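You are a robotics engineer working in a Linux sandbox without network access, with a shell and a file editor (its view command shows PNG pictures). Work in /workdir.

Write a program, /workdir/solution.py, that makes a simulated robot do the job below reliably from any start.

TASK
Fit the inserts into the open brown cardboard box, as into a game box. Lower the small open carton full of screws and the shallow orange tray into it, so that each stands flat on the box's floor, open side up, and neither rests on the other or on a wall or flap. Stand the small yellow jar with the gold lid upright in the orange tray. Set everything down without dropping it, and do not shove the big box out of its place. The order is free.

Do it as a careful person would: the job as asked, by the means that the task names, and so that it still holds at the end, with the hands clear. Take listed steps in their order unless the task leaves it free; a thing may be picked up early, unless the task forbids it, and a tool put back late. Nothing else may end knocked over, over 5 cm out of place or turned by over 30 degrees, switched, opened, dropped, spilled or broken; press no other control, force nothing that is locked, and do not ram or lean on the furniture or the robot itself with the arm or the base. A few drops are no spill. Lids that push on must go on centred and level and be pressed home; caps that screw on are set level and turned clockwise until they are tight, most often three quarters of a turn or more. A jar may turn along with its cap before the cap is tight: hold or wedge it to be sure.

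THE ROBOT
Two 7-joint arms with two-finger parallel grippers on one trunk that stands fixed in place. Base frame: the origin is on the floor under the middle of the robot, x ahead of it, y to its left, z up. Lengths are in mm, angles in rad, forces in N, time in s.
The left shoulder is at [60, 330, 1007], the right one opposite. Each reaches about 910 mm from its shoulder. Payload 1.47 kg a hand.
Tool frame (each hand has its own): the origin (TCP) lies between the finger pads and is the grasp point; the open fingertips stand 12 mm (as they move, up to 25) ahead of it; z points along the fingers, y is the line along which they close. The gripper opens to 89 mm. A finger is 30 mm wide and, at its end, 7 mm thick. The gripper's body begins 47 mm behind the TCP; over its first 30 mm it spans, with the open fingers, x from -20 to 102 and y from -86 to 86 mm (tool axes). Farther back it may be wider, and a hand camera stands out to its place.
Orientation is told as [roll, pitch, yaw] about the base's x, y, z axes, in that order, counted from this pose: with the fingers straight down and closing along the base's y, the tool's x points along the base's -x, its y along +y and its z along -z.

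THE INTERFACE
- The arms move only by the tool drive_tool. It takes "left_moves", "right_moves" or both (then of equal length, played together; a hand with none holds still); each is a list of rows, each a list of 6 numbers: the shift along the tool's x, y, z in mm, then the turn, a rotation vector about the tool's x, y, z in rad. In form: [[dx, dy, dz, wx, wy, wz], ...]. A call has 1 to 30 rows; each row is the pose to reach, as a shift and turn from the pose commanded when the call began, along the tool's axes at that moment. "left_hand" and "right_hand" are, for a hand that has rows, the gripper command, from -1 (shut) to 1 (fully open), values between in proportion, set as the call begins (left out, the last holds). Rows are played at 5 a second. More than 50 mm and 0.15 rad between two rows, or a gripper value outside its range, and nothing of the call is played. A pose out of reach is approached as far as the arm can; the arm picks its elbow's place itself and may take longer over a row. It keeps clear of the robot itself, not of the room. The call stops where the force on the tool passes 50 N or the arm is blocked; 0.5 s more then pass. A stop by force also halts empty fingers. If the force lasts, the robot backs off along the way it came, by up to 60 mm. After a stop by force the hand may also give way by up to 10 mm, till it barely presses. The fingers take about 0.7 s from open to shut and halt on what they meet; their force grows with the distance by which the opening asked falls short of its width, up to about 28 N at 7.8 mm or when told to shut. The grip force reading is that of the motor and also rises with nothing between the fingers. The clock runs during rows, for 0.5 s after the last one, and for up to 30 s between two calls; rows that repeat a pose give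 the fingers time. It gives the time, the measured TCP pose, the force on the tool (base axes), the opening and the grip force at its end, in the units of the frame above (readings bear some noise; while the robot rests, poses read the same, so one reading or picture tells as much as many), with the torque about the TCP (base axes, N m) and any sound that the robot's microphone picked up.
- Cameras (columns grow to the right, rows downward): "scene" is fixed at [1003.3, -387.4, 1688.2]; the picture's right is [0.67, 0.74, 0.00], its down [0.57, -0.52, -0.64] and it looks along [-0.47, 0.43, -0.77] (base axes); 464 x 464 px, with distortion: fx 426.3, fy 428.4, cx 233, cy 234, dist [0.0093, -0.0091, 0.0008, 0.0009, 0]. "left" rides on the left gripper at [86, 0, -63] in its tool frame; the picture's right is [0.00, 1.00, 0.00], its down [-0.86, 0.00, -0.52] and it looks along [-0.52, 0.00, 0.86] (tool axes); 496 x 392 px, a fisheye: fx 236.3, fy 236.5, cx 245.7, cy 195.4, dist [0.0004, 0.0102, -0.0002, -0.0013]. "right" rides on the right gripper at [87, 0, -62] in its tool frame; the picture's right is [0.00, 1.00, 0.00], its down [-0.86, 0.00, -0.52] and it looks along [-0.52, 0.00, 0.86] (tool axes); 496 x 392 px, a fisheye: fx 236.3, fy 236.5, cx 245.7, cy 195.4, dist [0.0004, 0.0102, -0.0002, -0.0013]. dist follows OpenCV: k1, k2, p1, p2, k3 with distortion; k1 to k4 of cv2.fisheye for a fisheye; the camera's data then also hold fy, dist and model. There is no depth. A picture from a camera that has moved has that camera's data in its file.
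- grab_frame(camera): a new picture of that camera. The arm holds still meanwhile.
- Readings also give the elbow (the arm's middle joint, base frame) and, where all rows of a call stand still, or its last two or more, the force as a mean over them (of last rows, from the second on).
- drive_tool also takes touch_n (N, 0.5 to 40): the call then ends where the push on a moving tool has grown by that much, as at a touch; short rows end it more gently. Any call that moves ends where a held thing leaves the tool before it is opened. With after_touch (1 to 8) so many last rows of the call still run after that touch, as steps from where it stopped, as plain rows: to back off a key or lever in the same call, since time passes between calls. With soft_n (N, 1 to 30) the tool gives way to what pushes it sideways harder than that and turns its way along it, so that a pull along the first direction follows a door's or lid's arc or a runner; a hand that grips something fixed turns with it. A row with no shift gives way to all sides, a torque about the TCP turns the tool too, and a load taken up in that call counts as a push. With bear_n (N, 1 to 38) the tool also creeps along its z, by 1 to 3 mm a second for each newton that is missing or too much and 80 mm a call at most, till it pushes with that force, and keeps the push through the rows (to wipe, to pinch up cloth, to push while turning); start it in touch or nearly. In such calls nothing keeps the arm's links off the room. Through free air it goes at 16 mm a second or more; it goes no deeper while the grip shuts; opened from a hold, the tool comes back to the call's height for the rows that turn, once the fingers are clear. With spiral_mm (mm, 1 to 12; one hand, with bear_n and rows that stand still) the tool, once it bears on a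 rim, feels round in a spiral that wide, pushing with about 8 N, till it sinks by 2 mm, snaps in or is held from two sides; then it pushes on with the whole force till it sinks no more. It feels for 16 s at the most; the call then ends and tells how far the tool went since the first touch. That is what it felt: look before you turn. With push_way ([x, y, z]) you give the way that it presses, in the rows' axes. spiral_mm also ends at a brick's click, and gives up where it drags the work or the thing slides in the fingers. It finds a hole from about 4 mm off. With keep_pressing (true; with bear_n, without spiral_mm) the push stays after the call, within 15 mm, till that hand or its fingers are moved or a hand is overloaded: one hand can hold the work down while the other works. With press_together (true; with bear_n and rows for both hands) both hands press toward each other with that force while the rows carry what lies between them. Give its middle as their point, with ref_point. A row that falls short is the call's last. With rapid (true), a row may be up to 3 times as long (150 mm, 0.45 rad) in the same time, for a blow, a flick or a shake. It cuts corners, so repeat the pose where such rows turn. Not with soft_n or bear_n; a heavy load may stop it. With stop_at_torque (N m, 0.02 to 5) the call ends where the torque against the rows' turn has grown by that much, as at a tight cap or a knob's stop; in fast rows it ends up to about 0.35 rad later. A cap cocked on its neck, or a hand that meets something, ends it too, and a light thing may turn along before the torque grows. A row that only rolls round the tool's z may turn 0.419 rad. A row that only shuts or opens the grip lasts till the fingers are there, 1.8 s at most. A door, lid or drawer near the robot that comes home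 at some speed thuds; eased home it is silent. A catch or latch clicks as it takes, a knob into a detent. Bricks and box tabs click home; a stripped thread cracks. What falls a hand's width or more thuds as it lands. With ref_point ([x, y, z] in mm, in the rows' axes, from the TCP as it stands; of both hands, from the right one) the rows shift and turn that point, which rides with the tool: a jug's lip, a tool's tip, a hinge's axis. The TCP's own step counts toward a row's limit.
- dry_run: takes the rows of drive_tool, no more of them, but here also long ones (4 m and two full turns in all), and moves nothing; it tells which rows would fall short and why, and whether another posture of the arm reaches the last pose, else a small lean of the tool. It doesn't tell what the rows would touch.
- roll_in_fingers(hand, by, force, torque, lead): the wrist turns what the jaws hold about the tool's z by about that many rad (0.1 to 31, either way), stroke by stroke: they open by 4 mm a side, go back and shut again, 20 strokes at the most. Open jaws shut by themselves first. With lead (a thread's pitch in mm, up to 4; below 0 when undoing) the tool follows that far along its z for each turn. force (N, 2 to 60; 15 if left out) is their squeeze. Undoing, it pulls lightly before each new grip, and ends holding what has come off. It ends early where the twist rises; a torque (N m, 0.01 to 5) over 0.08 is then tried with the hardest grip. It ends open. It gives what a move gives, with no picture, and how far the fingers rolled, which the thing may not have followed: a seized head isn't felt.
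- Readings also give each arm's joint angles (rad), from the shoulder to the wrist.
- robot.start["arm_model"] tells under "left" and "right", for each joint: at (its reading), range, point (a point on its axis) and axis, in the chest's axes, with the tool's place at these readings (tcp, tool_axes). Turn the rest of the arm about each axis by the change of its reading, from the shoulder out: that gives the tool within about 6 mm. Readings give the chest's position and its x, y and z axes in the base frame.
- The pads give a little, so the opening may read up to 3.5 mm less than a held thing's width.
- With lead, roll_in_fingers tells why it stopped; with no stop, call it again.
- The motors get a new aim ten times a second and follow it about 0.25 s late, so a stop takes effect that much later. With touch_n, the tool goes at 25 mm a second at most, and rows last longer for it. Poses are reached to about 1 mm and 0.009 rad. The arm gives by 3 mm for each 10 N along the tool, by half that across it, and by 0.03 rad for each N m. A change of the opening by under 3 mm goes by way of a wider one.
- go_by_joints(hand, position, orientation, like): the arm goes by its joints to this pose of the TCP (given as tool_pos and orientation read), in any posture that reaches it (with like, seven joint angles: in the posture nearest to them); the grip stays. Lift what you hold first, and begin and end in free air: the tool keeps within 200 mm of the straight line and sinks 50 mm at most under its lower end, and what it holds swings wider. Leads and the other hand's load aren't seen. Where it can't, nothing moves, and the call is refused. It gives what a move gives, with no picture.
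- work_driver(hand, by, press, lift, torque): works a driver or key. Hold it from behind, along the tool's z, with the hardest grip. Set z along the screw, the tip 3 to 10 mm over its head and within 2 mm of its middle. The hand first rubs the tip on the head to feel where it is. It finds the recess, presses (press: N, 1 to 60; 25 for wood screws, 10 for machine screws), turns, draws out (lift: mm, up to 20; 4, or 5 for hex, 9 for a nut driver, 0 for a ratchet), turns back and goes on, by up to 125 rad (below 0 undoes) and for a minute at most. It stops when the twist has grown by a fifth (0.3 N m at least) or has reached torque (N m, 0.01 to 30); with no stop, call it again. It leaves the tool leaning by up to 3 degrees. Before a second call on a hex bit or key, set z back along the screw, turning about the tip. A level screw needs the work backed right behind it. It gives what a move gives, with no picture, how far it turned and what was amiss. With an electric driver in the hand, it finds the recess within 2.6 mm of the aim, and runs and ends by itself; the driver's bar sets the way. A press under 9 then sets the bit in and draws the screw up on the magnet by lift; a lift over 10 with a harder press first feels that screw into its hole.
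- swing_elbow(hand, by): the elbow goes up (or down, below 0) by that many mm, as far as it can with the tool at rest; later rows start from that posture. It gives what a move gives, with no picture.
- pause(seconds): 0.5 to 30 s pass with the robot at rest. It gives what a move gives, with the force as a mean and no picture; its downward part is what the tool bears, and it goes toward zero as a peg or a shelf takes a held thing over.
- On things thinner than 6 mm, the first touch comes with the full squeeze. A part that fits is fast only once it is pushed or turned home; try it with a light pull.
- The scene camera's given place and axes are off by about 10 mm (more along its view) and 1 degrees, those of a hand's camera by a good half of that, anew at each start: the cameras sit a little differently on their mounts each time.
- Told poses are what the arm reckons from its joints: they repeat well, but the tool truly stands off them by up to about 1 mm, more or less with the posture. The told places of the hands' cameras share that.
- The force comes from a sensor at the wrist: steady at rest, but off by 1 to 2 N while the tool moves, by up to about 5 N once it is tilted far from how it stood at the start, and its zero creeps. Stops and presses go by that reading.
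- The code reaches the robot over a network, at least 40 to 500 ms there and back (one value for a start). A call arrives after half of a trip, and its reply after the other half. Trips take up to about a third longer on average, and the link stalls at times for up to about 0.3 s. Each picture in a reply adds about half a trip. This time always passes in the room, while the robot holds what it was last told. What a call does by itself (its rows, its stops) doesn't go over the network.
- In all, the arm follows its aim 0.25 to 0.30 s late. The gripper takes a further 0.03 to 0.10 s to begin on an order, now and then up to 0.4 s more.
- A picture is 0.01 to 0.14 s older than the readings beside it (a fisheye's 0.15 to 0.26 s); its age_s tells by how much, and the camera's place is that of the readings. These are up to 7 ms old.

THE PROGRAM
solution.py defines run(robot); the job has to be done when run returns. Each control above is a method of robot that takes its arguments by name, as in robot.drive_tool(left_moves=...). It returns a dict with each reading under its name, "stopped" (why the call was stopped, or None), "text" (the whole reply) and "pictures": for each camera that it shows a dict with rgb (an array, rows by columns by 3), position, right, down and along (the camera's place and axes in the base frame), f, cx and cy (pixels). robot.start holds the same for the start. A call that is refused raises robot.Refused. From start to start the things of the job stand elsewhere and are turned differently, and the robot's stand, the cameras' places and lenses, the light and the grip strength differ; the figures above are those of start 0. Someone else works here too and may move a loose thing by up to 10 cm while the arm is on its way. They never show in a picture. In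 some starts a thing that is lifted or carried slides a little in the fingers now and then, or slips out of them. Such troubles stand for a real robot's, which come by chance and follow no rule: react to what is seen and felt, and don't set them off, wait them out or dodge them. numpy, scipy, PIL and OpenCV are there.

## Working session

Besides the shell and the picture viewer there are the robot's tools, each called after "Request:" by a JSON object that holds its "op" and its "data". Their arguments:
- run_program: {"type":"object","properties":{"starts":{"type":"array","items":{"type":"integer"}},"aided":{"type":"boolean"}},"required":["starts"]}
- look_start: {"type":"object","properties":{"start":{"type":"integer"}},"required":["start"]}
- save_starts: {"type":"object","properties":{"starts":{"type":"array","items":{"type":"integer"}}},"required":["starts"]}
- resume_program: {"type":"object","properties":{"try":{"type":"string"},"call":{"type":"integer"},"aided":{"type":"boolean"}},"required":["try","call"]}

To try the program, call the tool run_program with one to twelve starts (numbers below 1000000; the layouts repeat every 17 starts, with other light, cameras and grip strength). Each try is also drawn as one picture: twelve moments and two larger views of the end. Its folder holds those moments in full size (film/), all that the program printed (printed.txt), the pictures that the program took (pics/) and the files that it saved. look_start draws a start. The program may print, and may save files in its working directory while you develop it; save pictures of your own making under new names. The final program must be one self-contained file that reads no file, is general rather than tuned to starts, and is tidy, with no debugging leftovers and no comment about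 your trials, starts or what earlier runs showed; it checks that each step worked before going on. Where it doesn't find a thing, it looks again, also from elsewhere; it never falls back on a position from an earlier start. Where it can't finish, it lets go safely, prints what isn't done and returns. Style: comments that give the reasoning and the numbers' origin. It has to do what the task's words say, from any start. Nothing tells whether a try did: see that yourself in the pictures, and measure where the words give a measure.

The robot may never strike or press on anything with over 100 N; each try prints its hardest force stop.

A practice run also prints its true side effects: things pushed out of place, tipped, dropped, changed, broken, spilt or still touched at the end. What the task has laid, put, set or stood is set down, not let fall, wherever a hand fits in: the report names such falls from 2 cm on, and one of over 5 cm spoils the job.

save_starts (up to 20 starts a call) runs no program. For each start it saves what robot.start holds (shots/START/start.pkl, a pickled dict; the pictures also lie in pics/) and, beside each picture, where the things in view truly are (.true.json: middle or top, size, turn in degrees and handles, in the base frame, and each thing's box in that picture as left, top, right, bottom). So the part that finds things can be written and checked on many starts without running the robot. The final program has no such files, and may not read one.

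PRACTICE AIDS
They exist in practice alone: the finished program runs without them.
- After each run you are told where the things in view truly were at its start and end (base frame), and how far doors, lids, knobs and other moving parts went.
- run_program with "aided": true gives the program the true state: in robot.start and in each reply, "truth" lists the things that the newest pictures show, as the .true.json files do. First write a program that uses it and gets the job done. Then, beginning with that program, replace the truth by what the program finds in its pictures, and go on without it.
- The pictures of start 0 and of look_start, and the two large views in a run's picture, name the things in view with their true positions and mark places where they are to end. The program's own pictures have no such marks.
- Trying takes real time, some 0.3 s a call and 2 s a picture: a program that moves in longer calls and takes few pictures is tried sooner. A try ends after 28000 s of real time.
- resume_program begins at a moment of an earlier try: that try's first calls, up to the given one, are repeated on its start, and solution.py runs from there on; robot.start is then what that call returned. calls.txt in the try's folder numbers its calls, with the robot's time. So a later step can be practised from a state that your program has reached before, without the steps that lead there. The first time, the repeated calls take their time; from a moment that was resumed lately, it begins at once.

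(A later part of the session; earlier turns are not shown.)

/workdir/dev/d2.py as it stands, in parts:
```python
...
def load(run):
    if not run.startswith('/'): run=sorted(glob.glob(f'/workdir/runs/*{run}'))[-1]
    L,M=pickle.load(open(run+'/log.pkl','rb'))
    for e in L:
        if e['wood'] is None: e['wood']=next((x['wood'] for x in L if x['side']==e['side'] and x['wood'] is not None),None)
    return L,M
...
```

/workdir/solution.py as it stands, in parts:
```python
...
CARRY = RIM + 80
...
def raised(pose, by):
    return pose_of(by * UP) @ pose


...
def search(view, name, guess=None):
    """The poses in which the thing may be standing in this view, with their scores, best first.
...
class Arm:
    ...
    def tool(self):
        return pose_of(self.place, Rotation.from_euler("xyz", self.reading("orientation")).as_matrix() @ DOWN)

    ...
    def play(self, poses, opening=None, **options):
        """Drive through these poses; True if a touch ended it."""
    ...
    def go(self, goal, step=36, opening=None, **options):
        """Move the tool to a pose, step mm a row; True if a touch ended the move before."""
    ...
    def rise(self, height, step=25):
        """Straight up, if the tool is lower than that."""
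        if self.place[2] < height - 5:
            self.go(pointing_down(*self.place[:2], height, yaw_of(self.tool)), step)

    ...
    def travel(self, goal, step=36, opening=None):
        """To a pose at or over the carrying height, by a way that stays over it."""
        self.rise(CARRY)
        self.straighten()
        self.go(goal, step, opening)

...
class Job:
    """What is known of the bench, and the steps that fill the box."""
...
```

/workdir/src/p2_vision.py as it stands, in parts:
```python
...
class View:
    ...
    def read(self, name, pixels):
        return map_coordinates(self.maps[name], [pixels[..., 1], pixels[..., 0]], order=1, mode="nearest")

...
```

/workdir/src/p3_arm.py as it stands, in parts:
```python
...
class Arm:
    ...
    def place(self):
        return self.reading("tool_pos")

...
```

Request:
{"op": "run_program", "data": {"starts": [2001,2002,2003,2004,2005,2006,2007,2008,2009,2010,2011,2012]}}

```text
start 2001: the program ran to its end; ended at 231 s after 88 calls; force stops 0; side effects: none; picture: runs/016_start2001/film.png
truly, at the start (base frame, mm): box of wood screws middle [644.0, 460.0, 876.0], turned -47.0 degrees; orange sponge dish middle [524.0, -264.0, 861.0], turned 10.0 degrees; small wax jar middle [550.0, -410.0, 885.0], turned -90.0 degrees; orange sponge dish top [524.0, -264.0, 853.0], turned 10.0 degrees; open cardboard box middle [597.0, 48.0, 930.0], turned -90.0 degrees; wax jar lid middle [550.0, -410.0, 918.0], turned -90.0 degrees
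truly, at the end (base frame, mm): box of wood screws middle [576.0, 76.0, 882.0], turned 0.0 degrees; carton top [600.0, 50.0, 856.0], turned -90.0 degrees; orange sponge dish middle [585.0, -14.0, 867.0], turned 0.0 degrees; small wax jar middle [601.0, -7.0, 895.0], turned 0.0 degrees; orange sponge dish top [585.0, -14.0, 859.0], turned 0.0 degrees
truly, parts that move: nail slides from 0 (shut) to 26 (open) mm: 0 at the start, 0 to 0 on the way, 0 at the end; red wire's sleeve slides from -45 (shut) to 45 (open) mm: 0 at the start, 0 to 0 on the way, 0 at the end; blue wire's sleeve slides from -45 (shut) to 45 (open) mm: 0 at the start, 0 to 0 on the way, 0 at the end
Done: carton and tray stand in the box, the jar in the tray.

start 2002: the program ran to its end; ended at 226 s after 91 calls; force stops 0; side effects: none; picture: runs/016_start2002/film.png
truly, at the start (base frame, mm): box of wood screws middle [683.0, 390.0, 876.0], turned 67.0 degrees; carton top [600.0, 50.0, 856.0], turned -90.0 degrees; orange sponge dish middle [622.0, -172.0, 861.0], turned -23.0 degrees; small wax jar middle [550.0, -410.0, 885.0], turned -90.0 degrees; orange sponge dish top [622.0, -172.0, 853.0], turned -23.0 degrees; open cardboard box middle [597.0, 48.0, 930.0], turned -90.0 degrees; wax jar lid middle [550.0, -410.0, 918.0], turned -90.0 degrees
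truly, at the end (base frame, mm): box of wood screws middle [576.0, 76.0, 882.0], turned 0.0 degrees; carton top [600.0, 50.0, 856.0], turned -90.0 degrees; orange sponge dish middle [583.0, -14.0, 867.0], turned 180.0 degrees; small wax jar middle [600.0, -6.0, 895.0], turned -1.0 degrees; orange sponge dish top [583.0, -14.0, 859.0], turned 180.0 degrees
truly, parts that move: nail slides from 0 (shut) to 26 (open) mm: 0 at the start, 0 to 0 on the way, 0 at the end; red wire's sleeve slides from -45 (shut) to 45 (open) mm: 0 at the start, 0 to 0 on the way, 0 at the end; blue wire's sleeve slides from -45 (shut) to 45 (open) mm: 0 at the start, 0 to 0 on the way, 0 at the end
Done: carton and tray stand in the box, the jar in the tray.

start 2003: the program ran to its end; ended at 223 s after 99 calls; force stops 0; side effects: none; picture: runs/016_start2003/film.png
truly, at the start (base frame, mm): box of wood screws middle [663.0, 433.0, 876.0], turned 87.0 degrees; carton top [562.0, 112.0, 856.0], turned -93.0 degrees; orange sponge dish middle [556.0, -293.0, 861.0], turned 138.0 degrees; small wax jar middle [550.0, -410.0, 885.0], turned -90.0 degrees; orange sponge dish top [556.0, -293.0, 853.0], turned 138.0 degrees; open cardboard box middle [559.0, 110.0, 930.0], turned -93.0 degrees; wax jar lid middle [550.0, -410.0, 918.0], turned -90.0 degrees
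truly, at the end (base frame, mm): box of wood screws middle [543.0, 138.0, 882.0], turned 177.0 degrees; carton top [562.0, 112.0, 856.0], turned -93.0 degrees; orange sponge dish middle [543.0, 46.0, 867.0], turned 177.0 degrees; small wax jar middle [559.0, 52.0, 895.0], turned -3.0 degrees; orange sponge dish top [543.0, 46.0, 859.0], turned 177.0 degrees
truly, parts that move: nail slides from 0 (shut) to 26 (open) mm: 0 at the start, 0 to 0 on the way, 0 at the end; red wire's sleeve slides from -45 (shut) to 45 (open) mm: 0 at the start, 0 to 0 on the way, 0 at the end; blue wire's sleeve slides from -45 (shut) to 45 (open) mm: 0 at the start, 0 to 0 on the way, 0 at the end
tray: it has been moved
Done: carton and tray stand in the box, the jar in the tray.

start 2004: the program ran to its end; ended at 222 s after 102 calls; force stops 0; side effects: none; picture: runs/016_start2004/film.png
truly, at the start (base frame, mm): box of wood screws middle [646.0, 285.0, 876.0], turned 110.0 degrees; carton top [580.0, 23.0, 856.0], turned -92.0 degrees; orange sponge dish middle [653.0, -293.0, 861.0], turned 95.0 degrees; small wax jar middle [550.0, -410.0, 885.0], turned -90.0 degrees; orange sponge dish top [653.0, -293.0, 853.0], turned 95.0 degrees; open cardboard box middle [577.0, 21.0, 930.0], turned -92.0 degrees; wax jar lid middle [550.0, -410.0, 918.0], turned -90.0 degrees
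truly, at the end (base frame, mm): box of wood screws middle [560.0, 50.0, 882.0], turned 178.0 degrees; carton top [580.0, 23.0, 856.0], turned -92.0 degrees; orange sponge dish middle [562.0, -43.0, 867.0], turned -4.0 degrees; small wax jar middle [577.0, -34.0, 895.0], turned -4.0 degrees; orange sponge dish top [562.0, -43.0, 859.0], turned -4.0 degrees
truly, parts that move: nail slides from 0 (shut) to 26 (open) mm: 0 at the start, 0 to 0 on the way, 0 at the end; red wire's sleeve slides from -45 (shut) to 45 (open) mm: 0 at the start, 0 to 0 on the way, 0 at the end; blue wire's sleeve slides from -45 (shut) to 45 (open) mm: 0 at the start, 0 to 0 on the way, 0 at the end
Done: carton and tray stand in the box, the jar in the tray.

start 2005: the program ran to its end; ended at 218 s after 87 calls; force stops 0; side effects: none; picture: runs/016_start2005/film.png
truly, at the start (base frame, mm): box of wood screws middle [753.0, 380.0, 876.0], turned -142.0 degrees; carton top [600.0, 0.0, 856.0], turned -90.0 degrees; orange sponge dish middle [550.0, -227.0, 861.0], turned -153.0 degrees; small wax jar middle [550.0, -460.0, 885.0], turned -90.0 degrees; orange sponge dish top [550.0, -227.0, 853.0], turned -153.0 degrees; open cardboard box middle [597.0, -2.0, 930.0], turned -90.0 degrees; wax jar lid middle [550.0, -460.0, 918.0], turned -90.0 degrees
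truly, at the end (base frame, mm): box of wood screws middle [580.0, -27.0, 882.0], turned -179.0 degrees; carton top [600.0, 0.0, 856.0], turned -90.0 degrees; orange sponge dish middle [583.0, 63.0, 867.0], turned 179.0 degrees; small wax jar middle [600.0, 58.0, 895.0], turned 180.0 degrees; orange sponge dish top [583.0, 63.0, 859.0], turned 179.0 degrees
truly, parts that move: nail slides from 0 (shut) to 26 (open) mm: 0 at the start, 0 to 0 on the way, 0 at the end; red wire's sleeve slides from -45 (shut) to 45 (open) mm: 0 at the start, 0 to 0 on the way, 0 at the end; blue wire's sleeve slides from -45 (shut) to 45 (open) mm: 0 at the start, 0 to 0 on the way, 0 at the end
Done: carton and tray stand in the box, the jar in the tray.

start 2006: the program ran to its end; ended at 242 s after 103 calls; force stops 0; side effects: none; picture: runs/016_start2006/film.png
truly, at the start (base frame, mm): box of wood screws middle [675.0, 423.0, 876.0], turned -135.0 degrees; carton top [546.0, 71.0, 856.0], turned 85.0 degrees; orange sponge dish middle [605.0, -302.0, 861.0], turned 170.0 degrees; small wax jar middle [550.0, -410.0, 885.0], turned -90.0 degrees; orange sponge dish top [605.0, -302.0, 853.0], turned 170.0 degrees; open cardboard box middle [549.0, 73.0, 930.0], turned 85.0 degrees; wax jar lid middle [550.0, -410.0, 918.0], turned -90.0 degrees
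truly, at the end (base frame, mm): box of wood screws middle [529.0, 101.0, 882.0], turned 176.0 degrees; carton top [546.0, 71.0, 856.0], turned 85.0 degrees; orange sponge dish middle [526.0, 7.0, 867.0], turned 175.0 degrees; small wax jar middle [542.0, 13.0, 895.0], turned -5.0 degrees; orange sponge dish top [526.0, 7.0, 859.0], turned 175.0 degrees
truly, parts that move: red wire's sleeve slides from -45 (shut) to 45 (open) mm: 0 at the start, 0 to 0 on the way, 0 at the end; blue wire's sleeve slides from -45 (shut) to 45 (open) mm: 0 at the start, 0 to 0 on the way, 0 at the end; nail slides from 0 (shut) to 26 (open) mm: 0 at the start, 0 to 0 on the way, 0 at the end
Done: carton and tray stand in the box, the jar in the tray.

start 2007: the program ran to its end; ended at 227 s after 92 calls; force stops 0; side effects: none; picture: runs/016_start2007/film.png
truly, at the start (base frame, mm): box of wood screws middle [707.0, 536.0, 876.0], turned -23.0 degrees; carton top [551.0, 109.0, 856.0], turned 99.0 degrees; orange sponge dish middle [521.0, -222.0, 861.0], turned 35.0 degrees; small wax jar middle [550.0, -360.0, 885.0], turned -90.0 degrees; orange sponge dish top [521.0, -222.0, 853.0], turned 35.0 degrees; wax jar lid middle [550.0, -360.0, 918.0], turned -90.0 degrees; open cardboard box middle [553.0, 111.0, 930.0], turned 99.0 degrees; lamp arm middle [758.0, -133.0, 862.0], turned -89.0 degrees; knurled brass nut middle [740.0, -370.0, 859.0], turned -90.0 degrees
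truly, at the end (base frame, mm): box of wood screws middle [525.0, 131.0, 882.0], turned 9.0 degrees; carton top [551.0, 109.0, 856.0], turned 99.0 degrees; orange sponge dish middle [547.0, 43.0, 867.0], turned 9.0 degrees; small wax jar middle [561.0, 53.0, 895.0], turned -14.0 degrees; orange sponge dish top [547.0, 43.0, 859.0], turned 9.0 degrees
truly, parts that move: red wire's sleeve slides from -45 (shut) to 45 (open) mm: 0 at the start, 0 to 0 on the way, 0 at the end; blue wire's sleeve slides from -45 (shut) to 45 (open) mm: 0 at the start, 0 to 0 on the way, 0 at the end; nail slides from 0 (shut) to 26 (open) mm: 0 at the start, 0 to 0 on the way, 0 at the end
Done: carton and tray stand in the box, the jar in the tray.

start 2008: the program ran to its end; ended at 240 s after 97 calls; force stops 0; side effects: none; picture: runs/016_start2008/film.png
truly, at the start (base frame, mm): box of wood screws middle [465.0, 442.0, 876.0], turned -89.0 degrees; carton top [300.0, 50.0, 856.0], turned -90.0 degrees; orange sponge dish middle [254.0, -216.0, 861.0], turned 150.0 degrees; small wax jar middle [250.0, -410.0, 885.0], turned -90.0 degrees; orange sponge dish top [254.0, -216.0, 853.0], turned 150.0 degrees; lamp arm middle [458.0, -183.0, 862.0], turned -89.0 degrees; open cardboard box middle [297.0, 48.0, 930.0], turned -90.0 degrees; solid wire splice middle [566.0, -290.0, 854.0], turned -82.0 degrees; red wire's sleeve middle [566.0, -290.0, 854.0], slid to 0.0 (shut -45.0, open 45.0); brass hub cover middle [455.0, -10.0, 877.0], turned -89.0 degrees; nail middle [520.0, 160.0, 932.0], slid to 0.0 (shut 0.0, open 26.0); wax jar lid middle [250.0, -410.0, 918.0], turned -90.0 degrees; knurled brass nut middle [440.0, -420.0, 859.0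], turned -90.0 degrees; solid wire splice middle [611.0, -300.0, 854.0], turned -95.0 degrees; blue wire's sleeve middle [611.0, -300.0, 854.0], slid to 0.0 (shut -45.0, open 45.0); patched board middle [620.0, -100.0, 859.0], turned -84.0 degrees
truly, at the end (base frame, mm): box of wood screws middle [279.0, 75.0, 882.0], turned 179.0 degrees; carton top [300.0, 50.0, 856.0], turned -90.0 degrees; orange sponge dish middle [284.0, -15.0, 867.0], turned 180.0 degrees; small wax jar middle [301.0, -8.0, 895.0], turned 0.0 degrees; orange sponge dish top [284.0, -15.0, 859.0], turned 180.0 degrees; knurled brass nut middle [440.0, -420.0, 859.0], turned -90.0 degrees; brass hub cover middle [450.0, -505.0, 856.0], turned -90.0 degrees; phone middle [510.0, -628.0, 854.0], turned -115.0 degrees; red wire's sleeve middle [566.0, -290.0, 854.0], slid to 0.0 (shut -45.0, open 45.0); solid wire splice middle [566.0, -290.0, 854.0], turned -82.0 degrees; washer middle [640.0, -410.0, 851.0], turned -90.0 degrees; nail middle [520.0, 160.0, 932.0], slid to 0.0 (shut 0.0, open 26.0); blue wire's sleeve middle [611.0, -300.0, 854.0], slid to 0.0 (shut -45.0, open 45.0); solid wire splice middle [611.0, -300.0, 854.0], turned -95.0 degrees; charging plug middle [591.0, -666.0, 855.0], turned -115.0 degrees; lamp arm middle [458.0, -183.0, 862.0], turned -89.0 degrees
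truly, parts that move: red wire's sleeve slides from -45 (shut) to 45 (open) mm: 0 at the start, 0 to 0 on the way, 0 at the end; nail slides from 0 (shut) to 26 (open) mm: 0 at the start, 0 to 0 on the way, 0 at the end; blue wire's sleeve slides from -45 (shut) to 45 (open) mm: 0 at the start, 0 to 0 on the way, 0 at the end
Done: carton and tray stand in the box, the jar in the tray.

start 2009: the program ran to its end; ended at 227 s after 101 calls; force stops 0; side effects: none; picture: runs/016_start2009/film.png
truly, at the start (base frame, mm): box of wood screws middle [241.0, 460.0, 876.0], turned 9.0 degrees; carton top [263.0, 43.0, 856.0], turned -97.0 degrees; orange sponge dish middle [298.0, -298.0, 861.0], turned -136.0 degrees; small wax jar middle [250.0, -410.0, 885.0], turned -90.0 degrees; orange sponge dish top [298.0, -298.0, 853.0], turned -136.0 degrees; knurled brass nut middle [440.0, -420.0, 859.0], turned -90.0 degrees; wax jar lid middle [250.0, -410.0, 918.0], turned -90.0 degrees; brass hub cover middle [450.0, -505.0, 856.0], turned -90.0 degrees; open cardboard box middle [260.0, 41.0, 930.0], turned -97.0 degrees; red wire's sleeve middle [566.0, -290.0, 854.0], slid to 0.0 (shut -45.0, open 45.0); solid wire splice middle [566.0, -290.0, 854.0], turned -82.0 degrees; nail middle [520.0, 160.0, 932.0], slid to 0.0 (shut 0.0, open 26.0); lamp arm middle [458.0, -183.0, 862.0], turned -89.0 degrees; blue wire's sleeve middle [611.0, -300.0, 854.0], slid to 0.0 (shut -45.0, open 45.0); solid wire splice middle [611.0, -300.0, 854.0], turned -95.0 degrees; brass hub cover middle [455.0, -10.0, 877.0], turned -89.0 degrees
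truly, at the end (base frame, mm): box of wood screws middle [248.0, 71.0, 882.0], turned -7.0 degrees; carton top [263.0, 43.0, 856.0], turned -97.0 degrees; orange sponge dish middle [238.0, -19.0, 867.0], turned 172.0 degrees; small wax jar middle [255.0, -13.0, 895.0], turned -7.0 degrees; orange sponge dish top [238.0, -19.0, 859.0], turned 172.0 degrees; knurled brass nut middle [440.0, -420.0, 859.0], turned -90.0 degrees; brass hub cover middle [450.0, -505.0, 856.0], turned -90.0 degrees; phone middle [510.0, -628.0, 854.0], turned -115.0 degrees; red wire's sleeve middle [566.0, -290.0, 854.0], slid to 0.0 (shut -45.0, open 45.0); solid wire splice middle [566.0, -290.0, 854.0], turned -82.0 degrees; washer middle [640.0, -410.0, 851.0], turned -90.0 degrees; nail middle [520.0, 160.0, 932.0], slid to 0.0 (shut 0.0, open 26.0); blue wire's sleeve middle [611.0, -300.0, 854.0], slid to 0.0 (shut -45.0, open 45.0); solid wire splice middle [611.0, -300.0, 854.0], turned -95.0 degrees; charging plug middle [591.0, -666.0, 855.0], turned -115.0 degrees; lamp arm middle [458.0, -183.0, 862.0], turned -89.0 degrees
truly, parts that move: red wire's sleeve slides from -45 (shut) to 45 (open) mm: 0 at the start, 0 to 0 on the way, 0 at the end; nail slides from 0 (shut) to 26 (open) mm: 0 at the start, 0 to 0 on the way, 0 at the end; blue wire's sleeve slides from -45 (shut) to 45 (open) mm: 0 at the start, 0 to 0 on the way, 0 at the end
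Done: carton and tray stand in the box, the jar in the tray.

start 2010: the program ran to its end; ended at 214 s after 91 calls; force stops 0; side effects: none; picture: runs/016_start2010/film.png
truly, at the start (base frame, mm): box of wood screws middle [683.0, 556.0, 876.0], turned -171.0 degrees; carton top [600.0, 100.0, 856.0], turned -90.0 degrees; orange sponge dish middle [592.0, -235.0, 861.0], turned 153.0 degrees; small wax jar middle [550.0, -360.0, 885.0], turned -90.0 degrees; orange sponge dish top [592.0, -235.0, 853.0], turned 153.0 degrees; open cardboard box middle [597.0, 98.0, 930.0], turned -90.0 degrees; wax jar lid middle [550.0, -360.0, 918.0], turned -90.0 degrees; brass hub cover middle [755.0, 40.0, 877.0], turned -89.0 degrees
truly, at the end (base frame, mm): box of wood screws middle [579.0, 124.0, 882.0], turned -180.0 degrees; carton top [600.0, 100.0, 856.0], turned -90.0 degrees; orange sponge dish middle [586.0, 35.0, 867.0], turned -180.0 degrees; small wax jar middle [601.0, 42.0, 895.0], turned -22.0 degrees; orange sponge dish top [586.0, 35.0, 859.0], turned -180.0 degrees
truly, parts that move: nail slides from 0 (shut) to 26 (open) mm: 0 at the start, 0 to 0 on the way, 0 at the end; red wire's sleeve slides from -45 (shut) to 45 (open) mm: 0 at the start, 0 to 0 on the way, 0 at the end; blue wire's sleeve slides from -45 (shut) to 45 (open) mm: 0 at the start, 0 to 0 on the way, 0 at the end
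Done: carton and tray stand in the box, the jar in the tray.

start 2011: the program ran to its end; ended at 222 s after 98 calls; force stops 0; side effects: none; picture: runs/016_start2011/film.png
truly, at the start (base frame, mm): box of wood screws middle [589.0, 298.0, 876.0], turned -132.0 degrees; orange sponge dish middle [642.0, -257.0, 861.0], turned -81.0 degrees; small wax jar middle [550.0, -410.0, 885.0], turned -90.0 degrees; orange sponge dish top [642.0, -257.0, 853.0], turned -81.0 degrees; open cardboard box middle [597.0, 48.0, 930.0], turned -90.0 degrees; wax jar lid middle [550.0, -410.0, 918.0], turned -90.0 degrees
truly, at the end (base frame, mm): box of wood screws middle [577.0, 76.0, 882.0], turned -180.0 degrees; carton top [600.0, 50.0, 856.0], turned -90.0 degrees; orange sponge dish middle [585.0, -14.0, 867.0], turned 180.0 degrees; small wax jar middle [601.0, -8.0, 895.0], turned 0.0 degrees; orange sponge dish top [585.0, -14.0, 859.0], turned 180.0 degrees
truly, parts that move: nail slides from 0 (shut) to 26 (open) mm: 0 at the start, 0 to 0 on the way, 0 at the end; red wire's sleeve slides from -45 (shut) to 45 (open) mm: 0 at the start, 0 to 0 on the way, 0 at the end; blue wire's sleeve slides from -45 (shut) to 45 (open) mm: 0 at the start, 0 to 0 on the way, 0 at the end
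Done: carton and tray stand in the box, the jar in the tray.

start 2012: the program ran to its end; ended at 223 s after 92 calls; force stops 0; side effects: none; picture: runs/016_start2012/film.png
truly, at the start (base frame, mm): box of wood screws middle [697.0, 441.0, 876.0], turned -30.0 degrees; orange sponge dish middle [612.0, -263.0, 861.0], turned -45.0 degrees; small wax jar middle [550.0, -410.0, 885.0], turned -90.0 degrees; orange sponge dish top [612.0, -263.0, 853.0], turned -45.0 degrees; open cardboard box middle [584.0, 121.0, 930.0], turned 90.0 degrees; wax jar lid middle [550.0, -410.0, 918.0], turned -90.0 degrees
truly, at the end (base frame, mm): box of wood screws middle [556.0, 143.0, 882.0], turned 0.0 degrees; carton top [581.0, 119.0, 856.0], turned 90.0 degrees; orange sponge dish middle [567.0, 54.0, 867.0], turned 0.0 degrees; small wax jar middle [583.0, 62.0, 895.0], turned 0.0 degrees; orange sponge dish top [567.0, 54.0, 859.0], turned 0.0 degrees
truly, parts that move: nail slides from 0 (shut) to 26 (open) mm: 0 at the start, 0 to 0 on the way, 0 at the end; red wire's sleeve slides from -45 (shut) to 45 (open) mm: 0 at the start, 0 to 0 on the way, 0 at the end; blue wire's sleeve slides from -45 (shut) to 45 (open) mm: 0 at the start, 0 to 0 on the way, 0 at the end
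Done: carton and tray stand in the box, the jar in the tray.
```

```bash
cd /workdir && python3 dev/audit.py 016 | cut -c1-400; python3 - <<'P'
exec(open('/workdir/dev/d2.py').read())
for run in sorted(glob.glob('/workdir/runs/016_start*')):
    L,M=load(run)
    td=[f"{place[2]-goal[2]-10:.1f}/{F[2]:.0f}N" for t,side,goal,place,w,F,stop,tag in M if stop]
    print(run[-9:],len(L),*td,[(i,n) for i,e in enumerate(L) for n,g,p in e['spots'] if p is None])
P
```

```text
tart2001 w3/dz0.2/F0 w67/dz0.5/F-0 w44/dz0.3/F-0 | rel
tart2002 w3/dz0.4/F0 w67/dz0.5/F0 w44/dz0.3/F0 | rel
tart2003 w3/dz0.2/F-0 w67/dz0.2/F-0 w44/dz0.3/F-0 | rel
tart2004 w3/dz0.4/F1 w67/dz0.3/F0 w44/dz0.3/F0 | rel
tart2005 w3/dz-0.9/F-0 w67/dz0.0/F0 w44/dz0.5/F0 | rel
tart2006 w3/dz0.3/F0 w68/dz0.8/F3 w44/dz0.2/F0 | rel
tart2007 w3/dz0.2/F0 w67/dz0.2/F1 w44/dz0.3/F0 | rel
tart2008 w3/dz0.1/F-0 w67/dz0.1/F1 w44/dz0.2/F0 | rel
tart2009 w3/dz0.1/F0 w67/dz0.0/F0 w44/dz0.2/F0 | rel
tart2010 w3/dz0.5/F1 w67/dz0.3/F0 w44/dz0.3/F0 | rel
tart2011 w3/dz0.2/F0 w67/dz0.2/F0 w44/dz0.4/F0 | rel
tart2012 w3/dz-0.1/F-0 w67/dz0.6/F-0 w44/dz0.3/F-0 | rel
start2001 23 0.1/0N 0.5/-4N 1.5/0N []
start2002 23 0.7/1N 0.0/-5N 1.8/0N []
start2003 26 -0.1/0N -0.2/-5N 1.3/-0N []
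start2004 25 0.7/1N -0.1/-5N 1.2/0N []
start2005 24 -0.4/1N 0.1/-5N 1.6/0N []
start2006 26 0.3/1N 1.1/-6N 0.3/0N []
start2007 23 0.1/1N 1.1/-5N 1.3/0N []
start2008 23 0.0/0N 0.6/-5N 1.1/1N []
start2009 23 0.0/1N 0.3/-6N 0.2/0N []
start2010 23 0.0/1N 0.1/-5N 0.8/0N []
start2011 24 -0.6/1N 0.3/-5N 1.4/0N []
start2012 23 0.1/0N 0.5/-6N 1.2/0N []
```

View /workdir/runs/016_start2003/film.png

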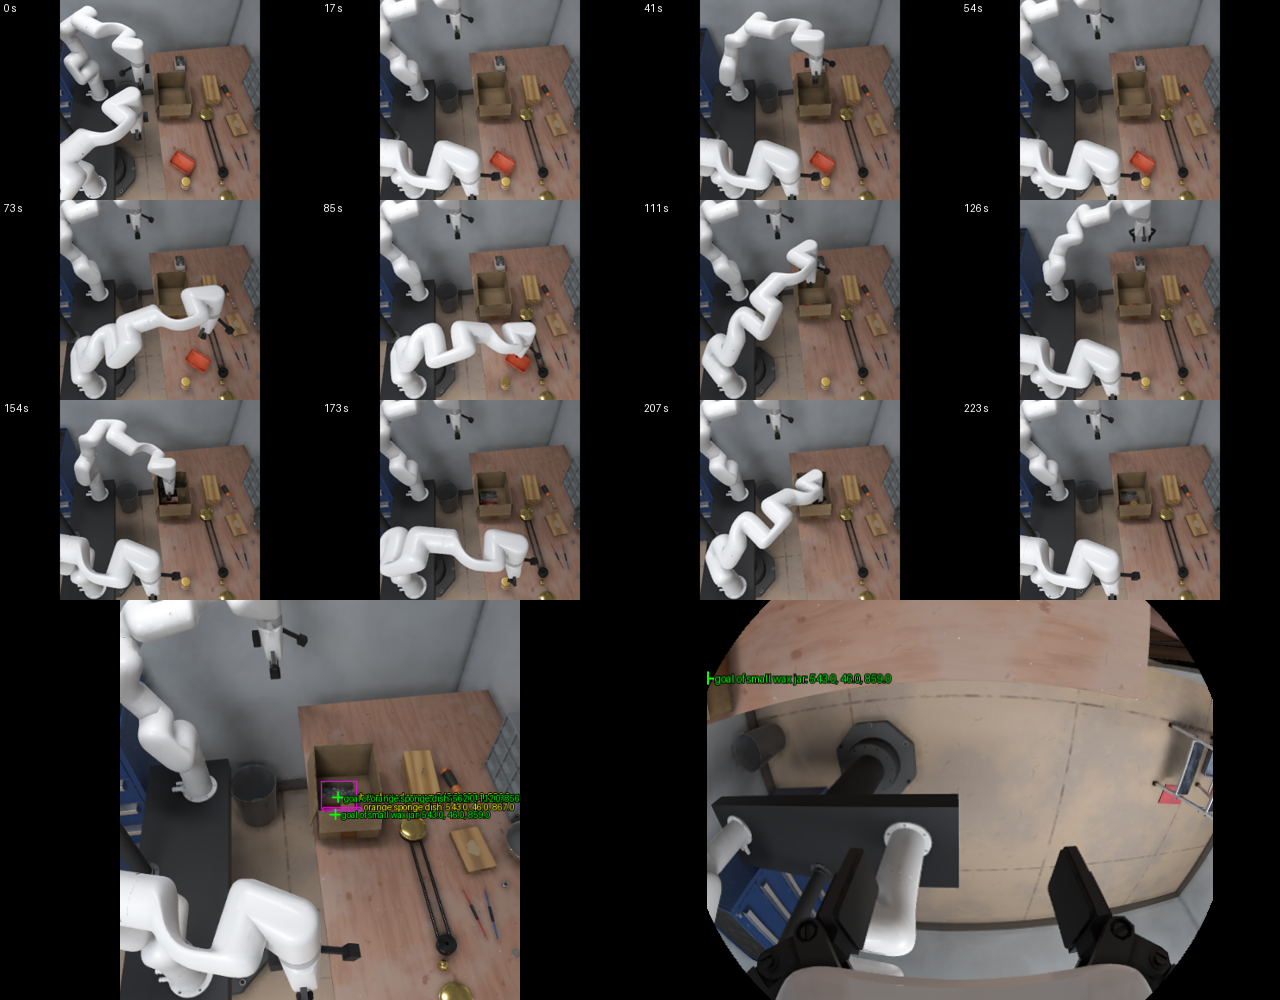

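```bash
cd /workdir && cat > build.sh <<'P'
#!/bin/bash
cd /workdir
python3 - "$@" <<'Q'
import sys,glob
parts=[open(f).read().strip('\n') for f in sorted(glob.glob('src/p*.py'))]
s=parts[0]+'\n\n\n'+'\n\n\n'.join(parts[1:])+'\n'
if 'dev' in sys.argv: s+=open('dev/hook.py').read()
for a in sys.argv[1:]:
    if a!='dev': s+=open(f'dev/{a}.py').read()
open('solution.py','w').write(s); compile(s,'s','exec'); print(len(s.splitlines()),'lines')
Q
P
cat > dev/drop.py <<'P'

# DEV: injected slip-outs
import os, re
CASES = [(n, w) for w in ("low", "high", "inbox", "overbox") for n in ("tray", "carton", "jar")]
m = re.search(r"start(\d+)", os.getcwd())
CASE = CASES[int(m.group(1)) % 12] if m else CASES[int.from_bytes(os.urandom(2), "big") % 12]
print("INJECT", CASE, os.getcwd())
DONE = []
def _drop(arm):
    DONE.append(1)
    lw = arm.least_width
    arm.least_width = 0
    arm.play([arm.tool] * 3, min(89, arm.width + 12))
    arm.play([arm.tool] * 4, 0)
    arm.least_width = lw
    arm.play([arm.tool])
_put_in, _lower = Job.put_in, Job.lower
def put_in2(self, name, hold):
    if not DONE and name == CASE[0]:
        if CASE[1] == "low":
            self.arm.go(raised(self.arm.tool, 25), 8); _drop(self.arm)
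        if CASE[1] == "high":
            self.arm.rise(CARRY); _drop(self.arm)
    self.now = name
    _put_in(self, name, hold)
def lower2(self, tool):
    if not DONE and self.now == CASE[0]:
        self.arm.travel(raised(tool, CARRY - tool[2, 3]), 25)
        if CASE[1] == "inbox":
            self.arm.go(raised(tool, 70), 10)
        _drop(self.arm)
    return _lower(self, tool)
Job.put_in, Job.lower = put_in2, lower2
P
./build.sh dev drop
```

```text
1203 lines
```

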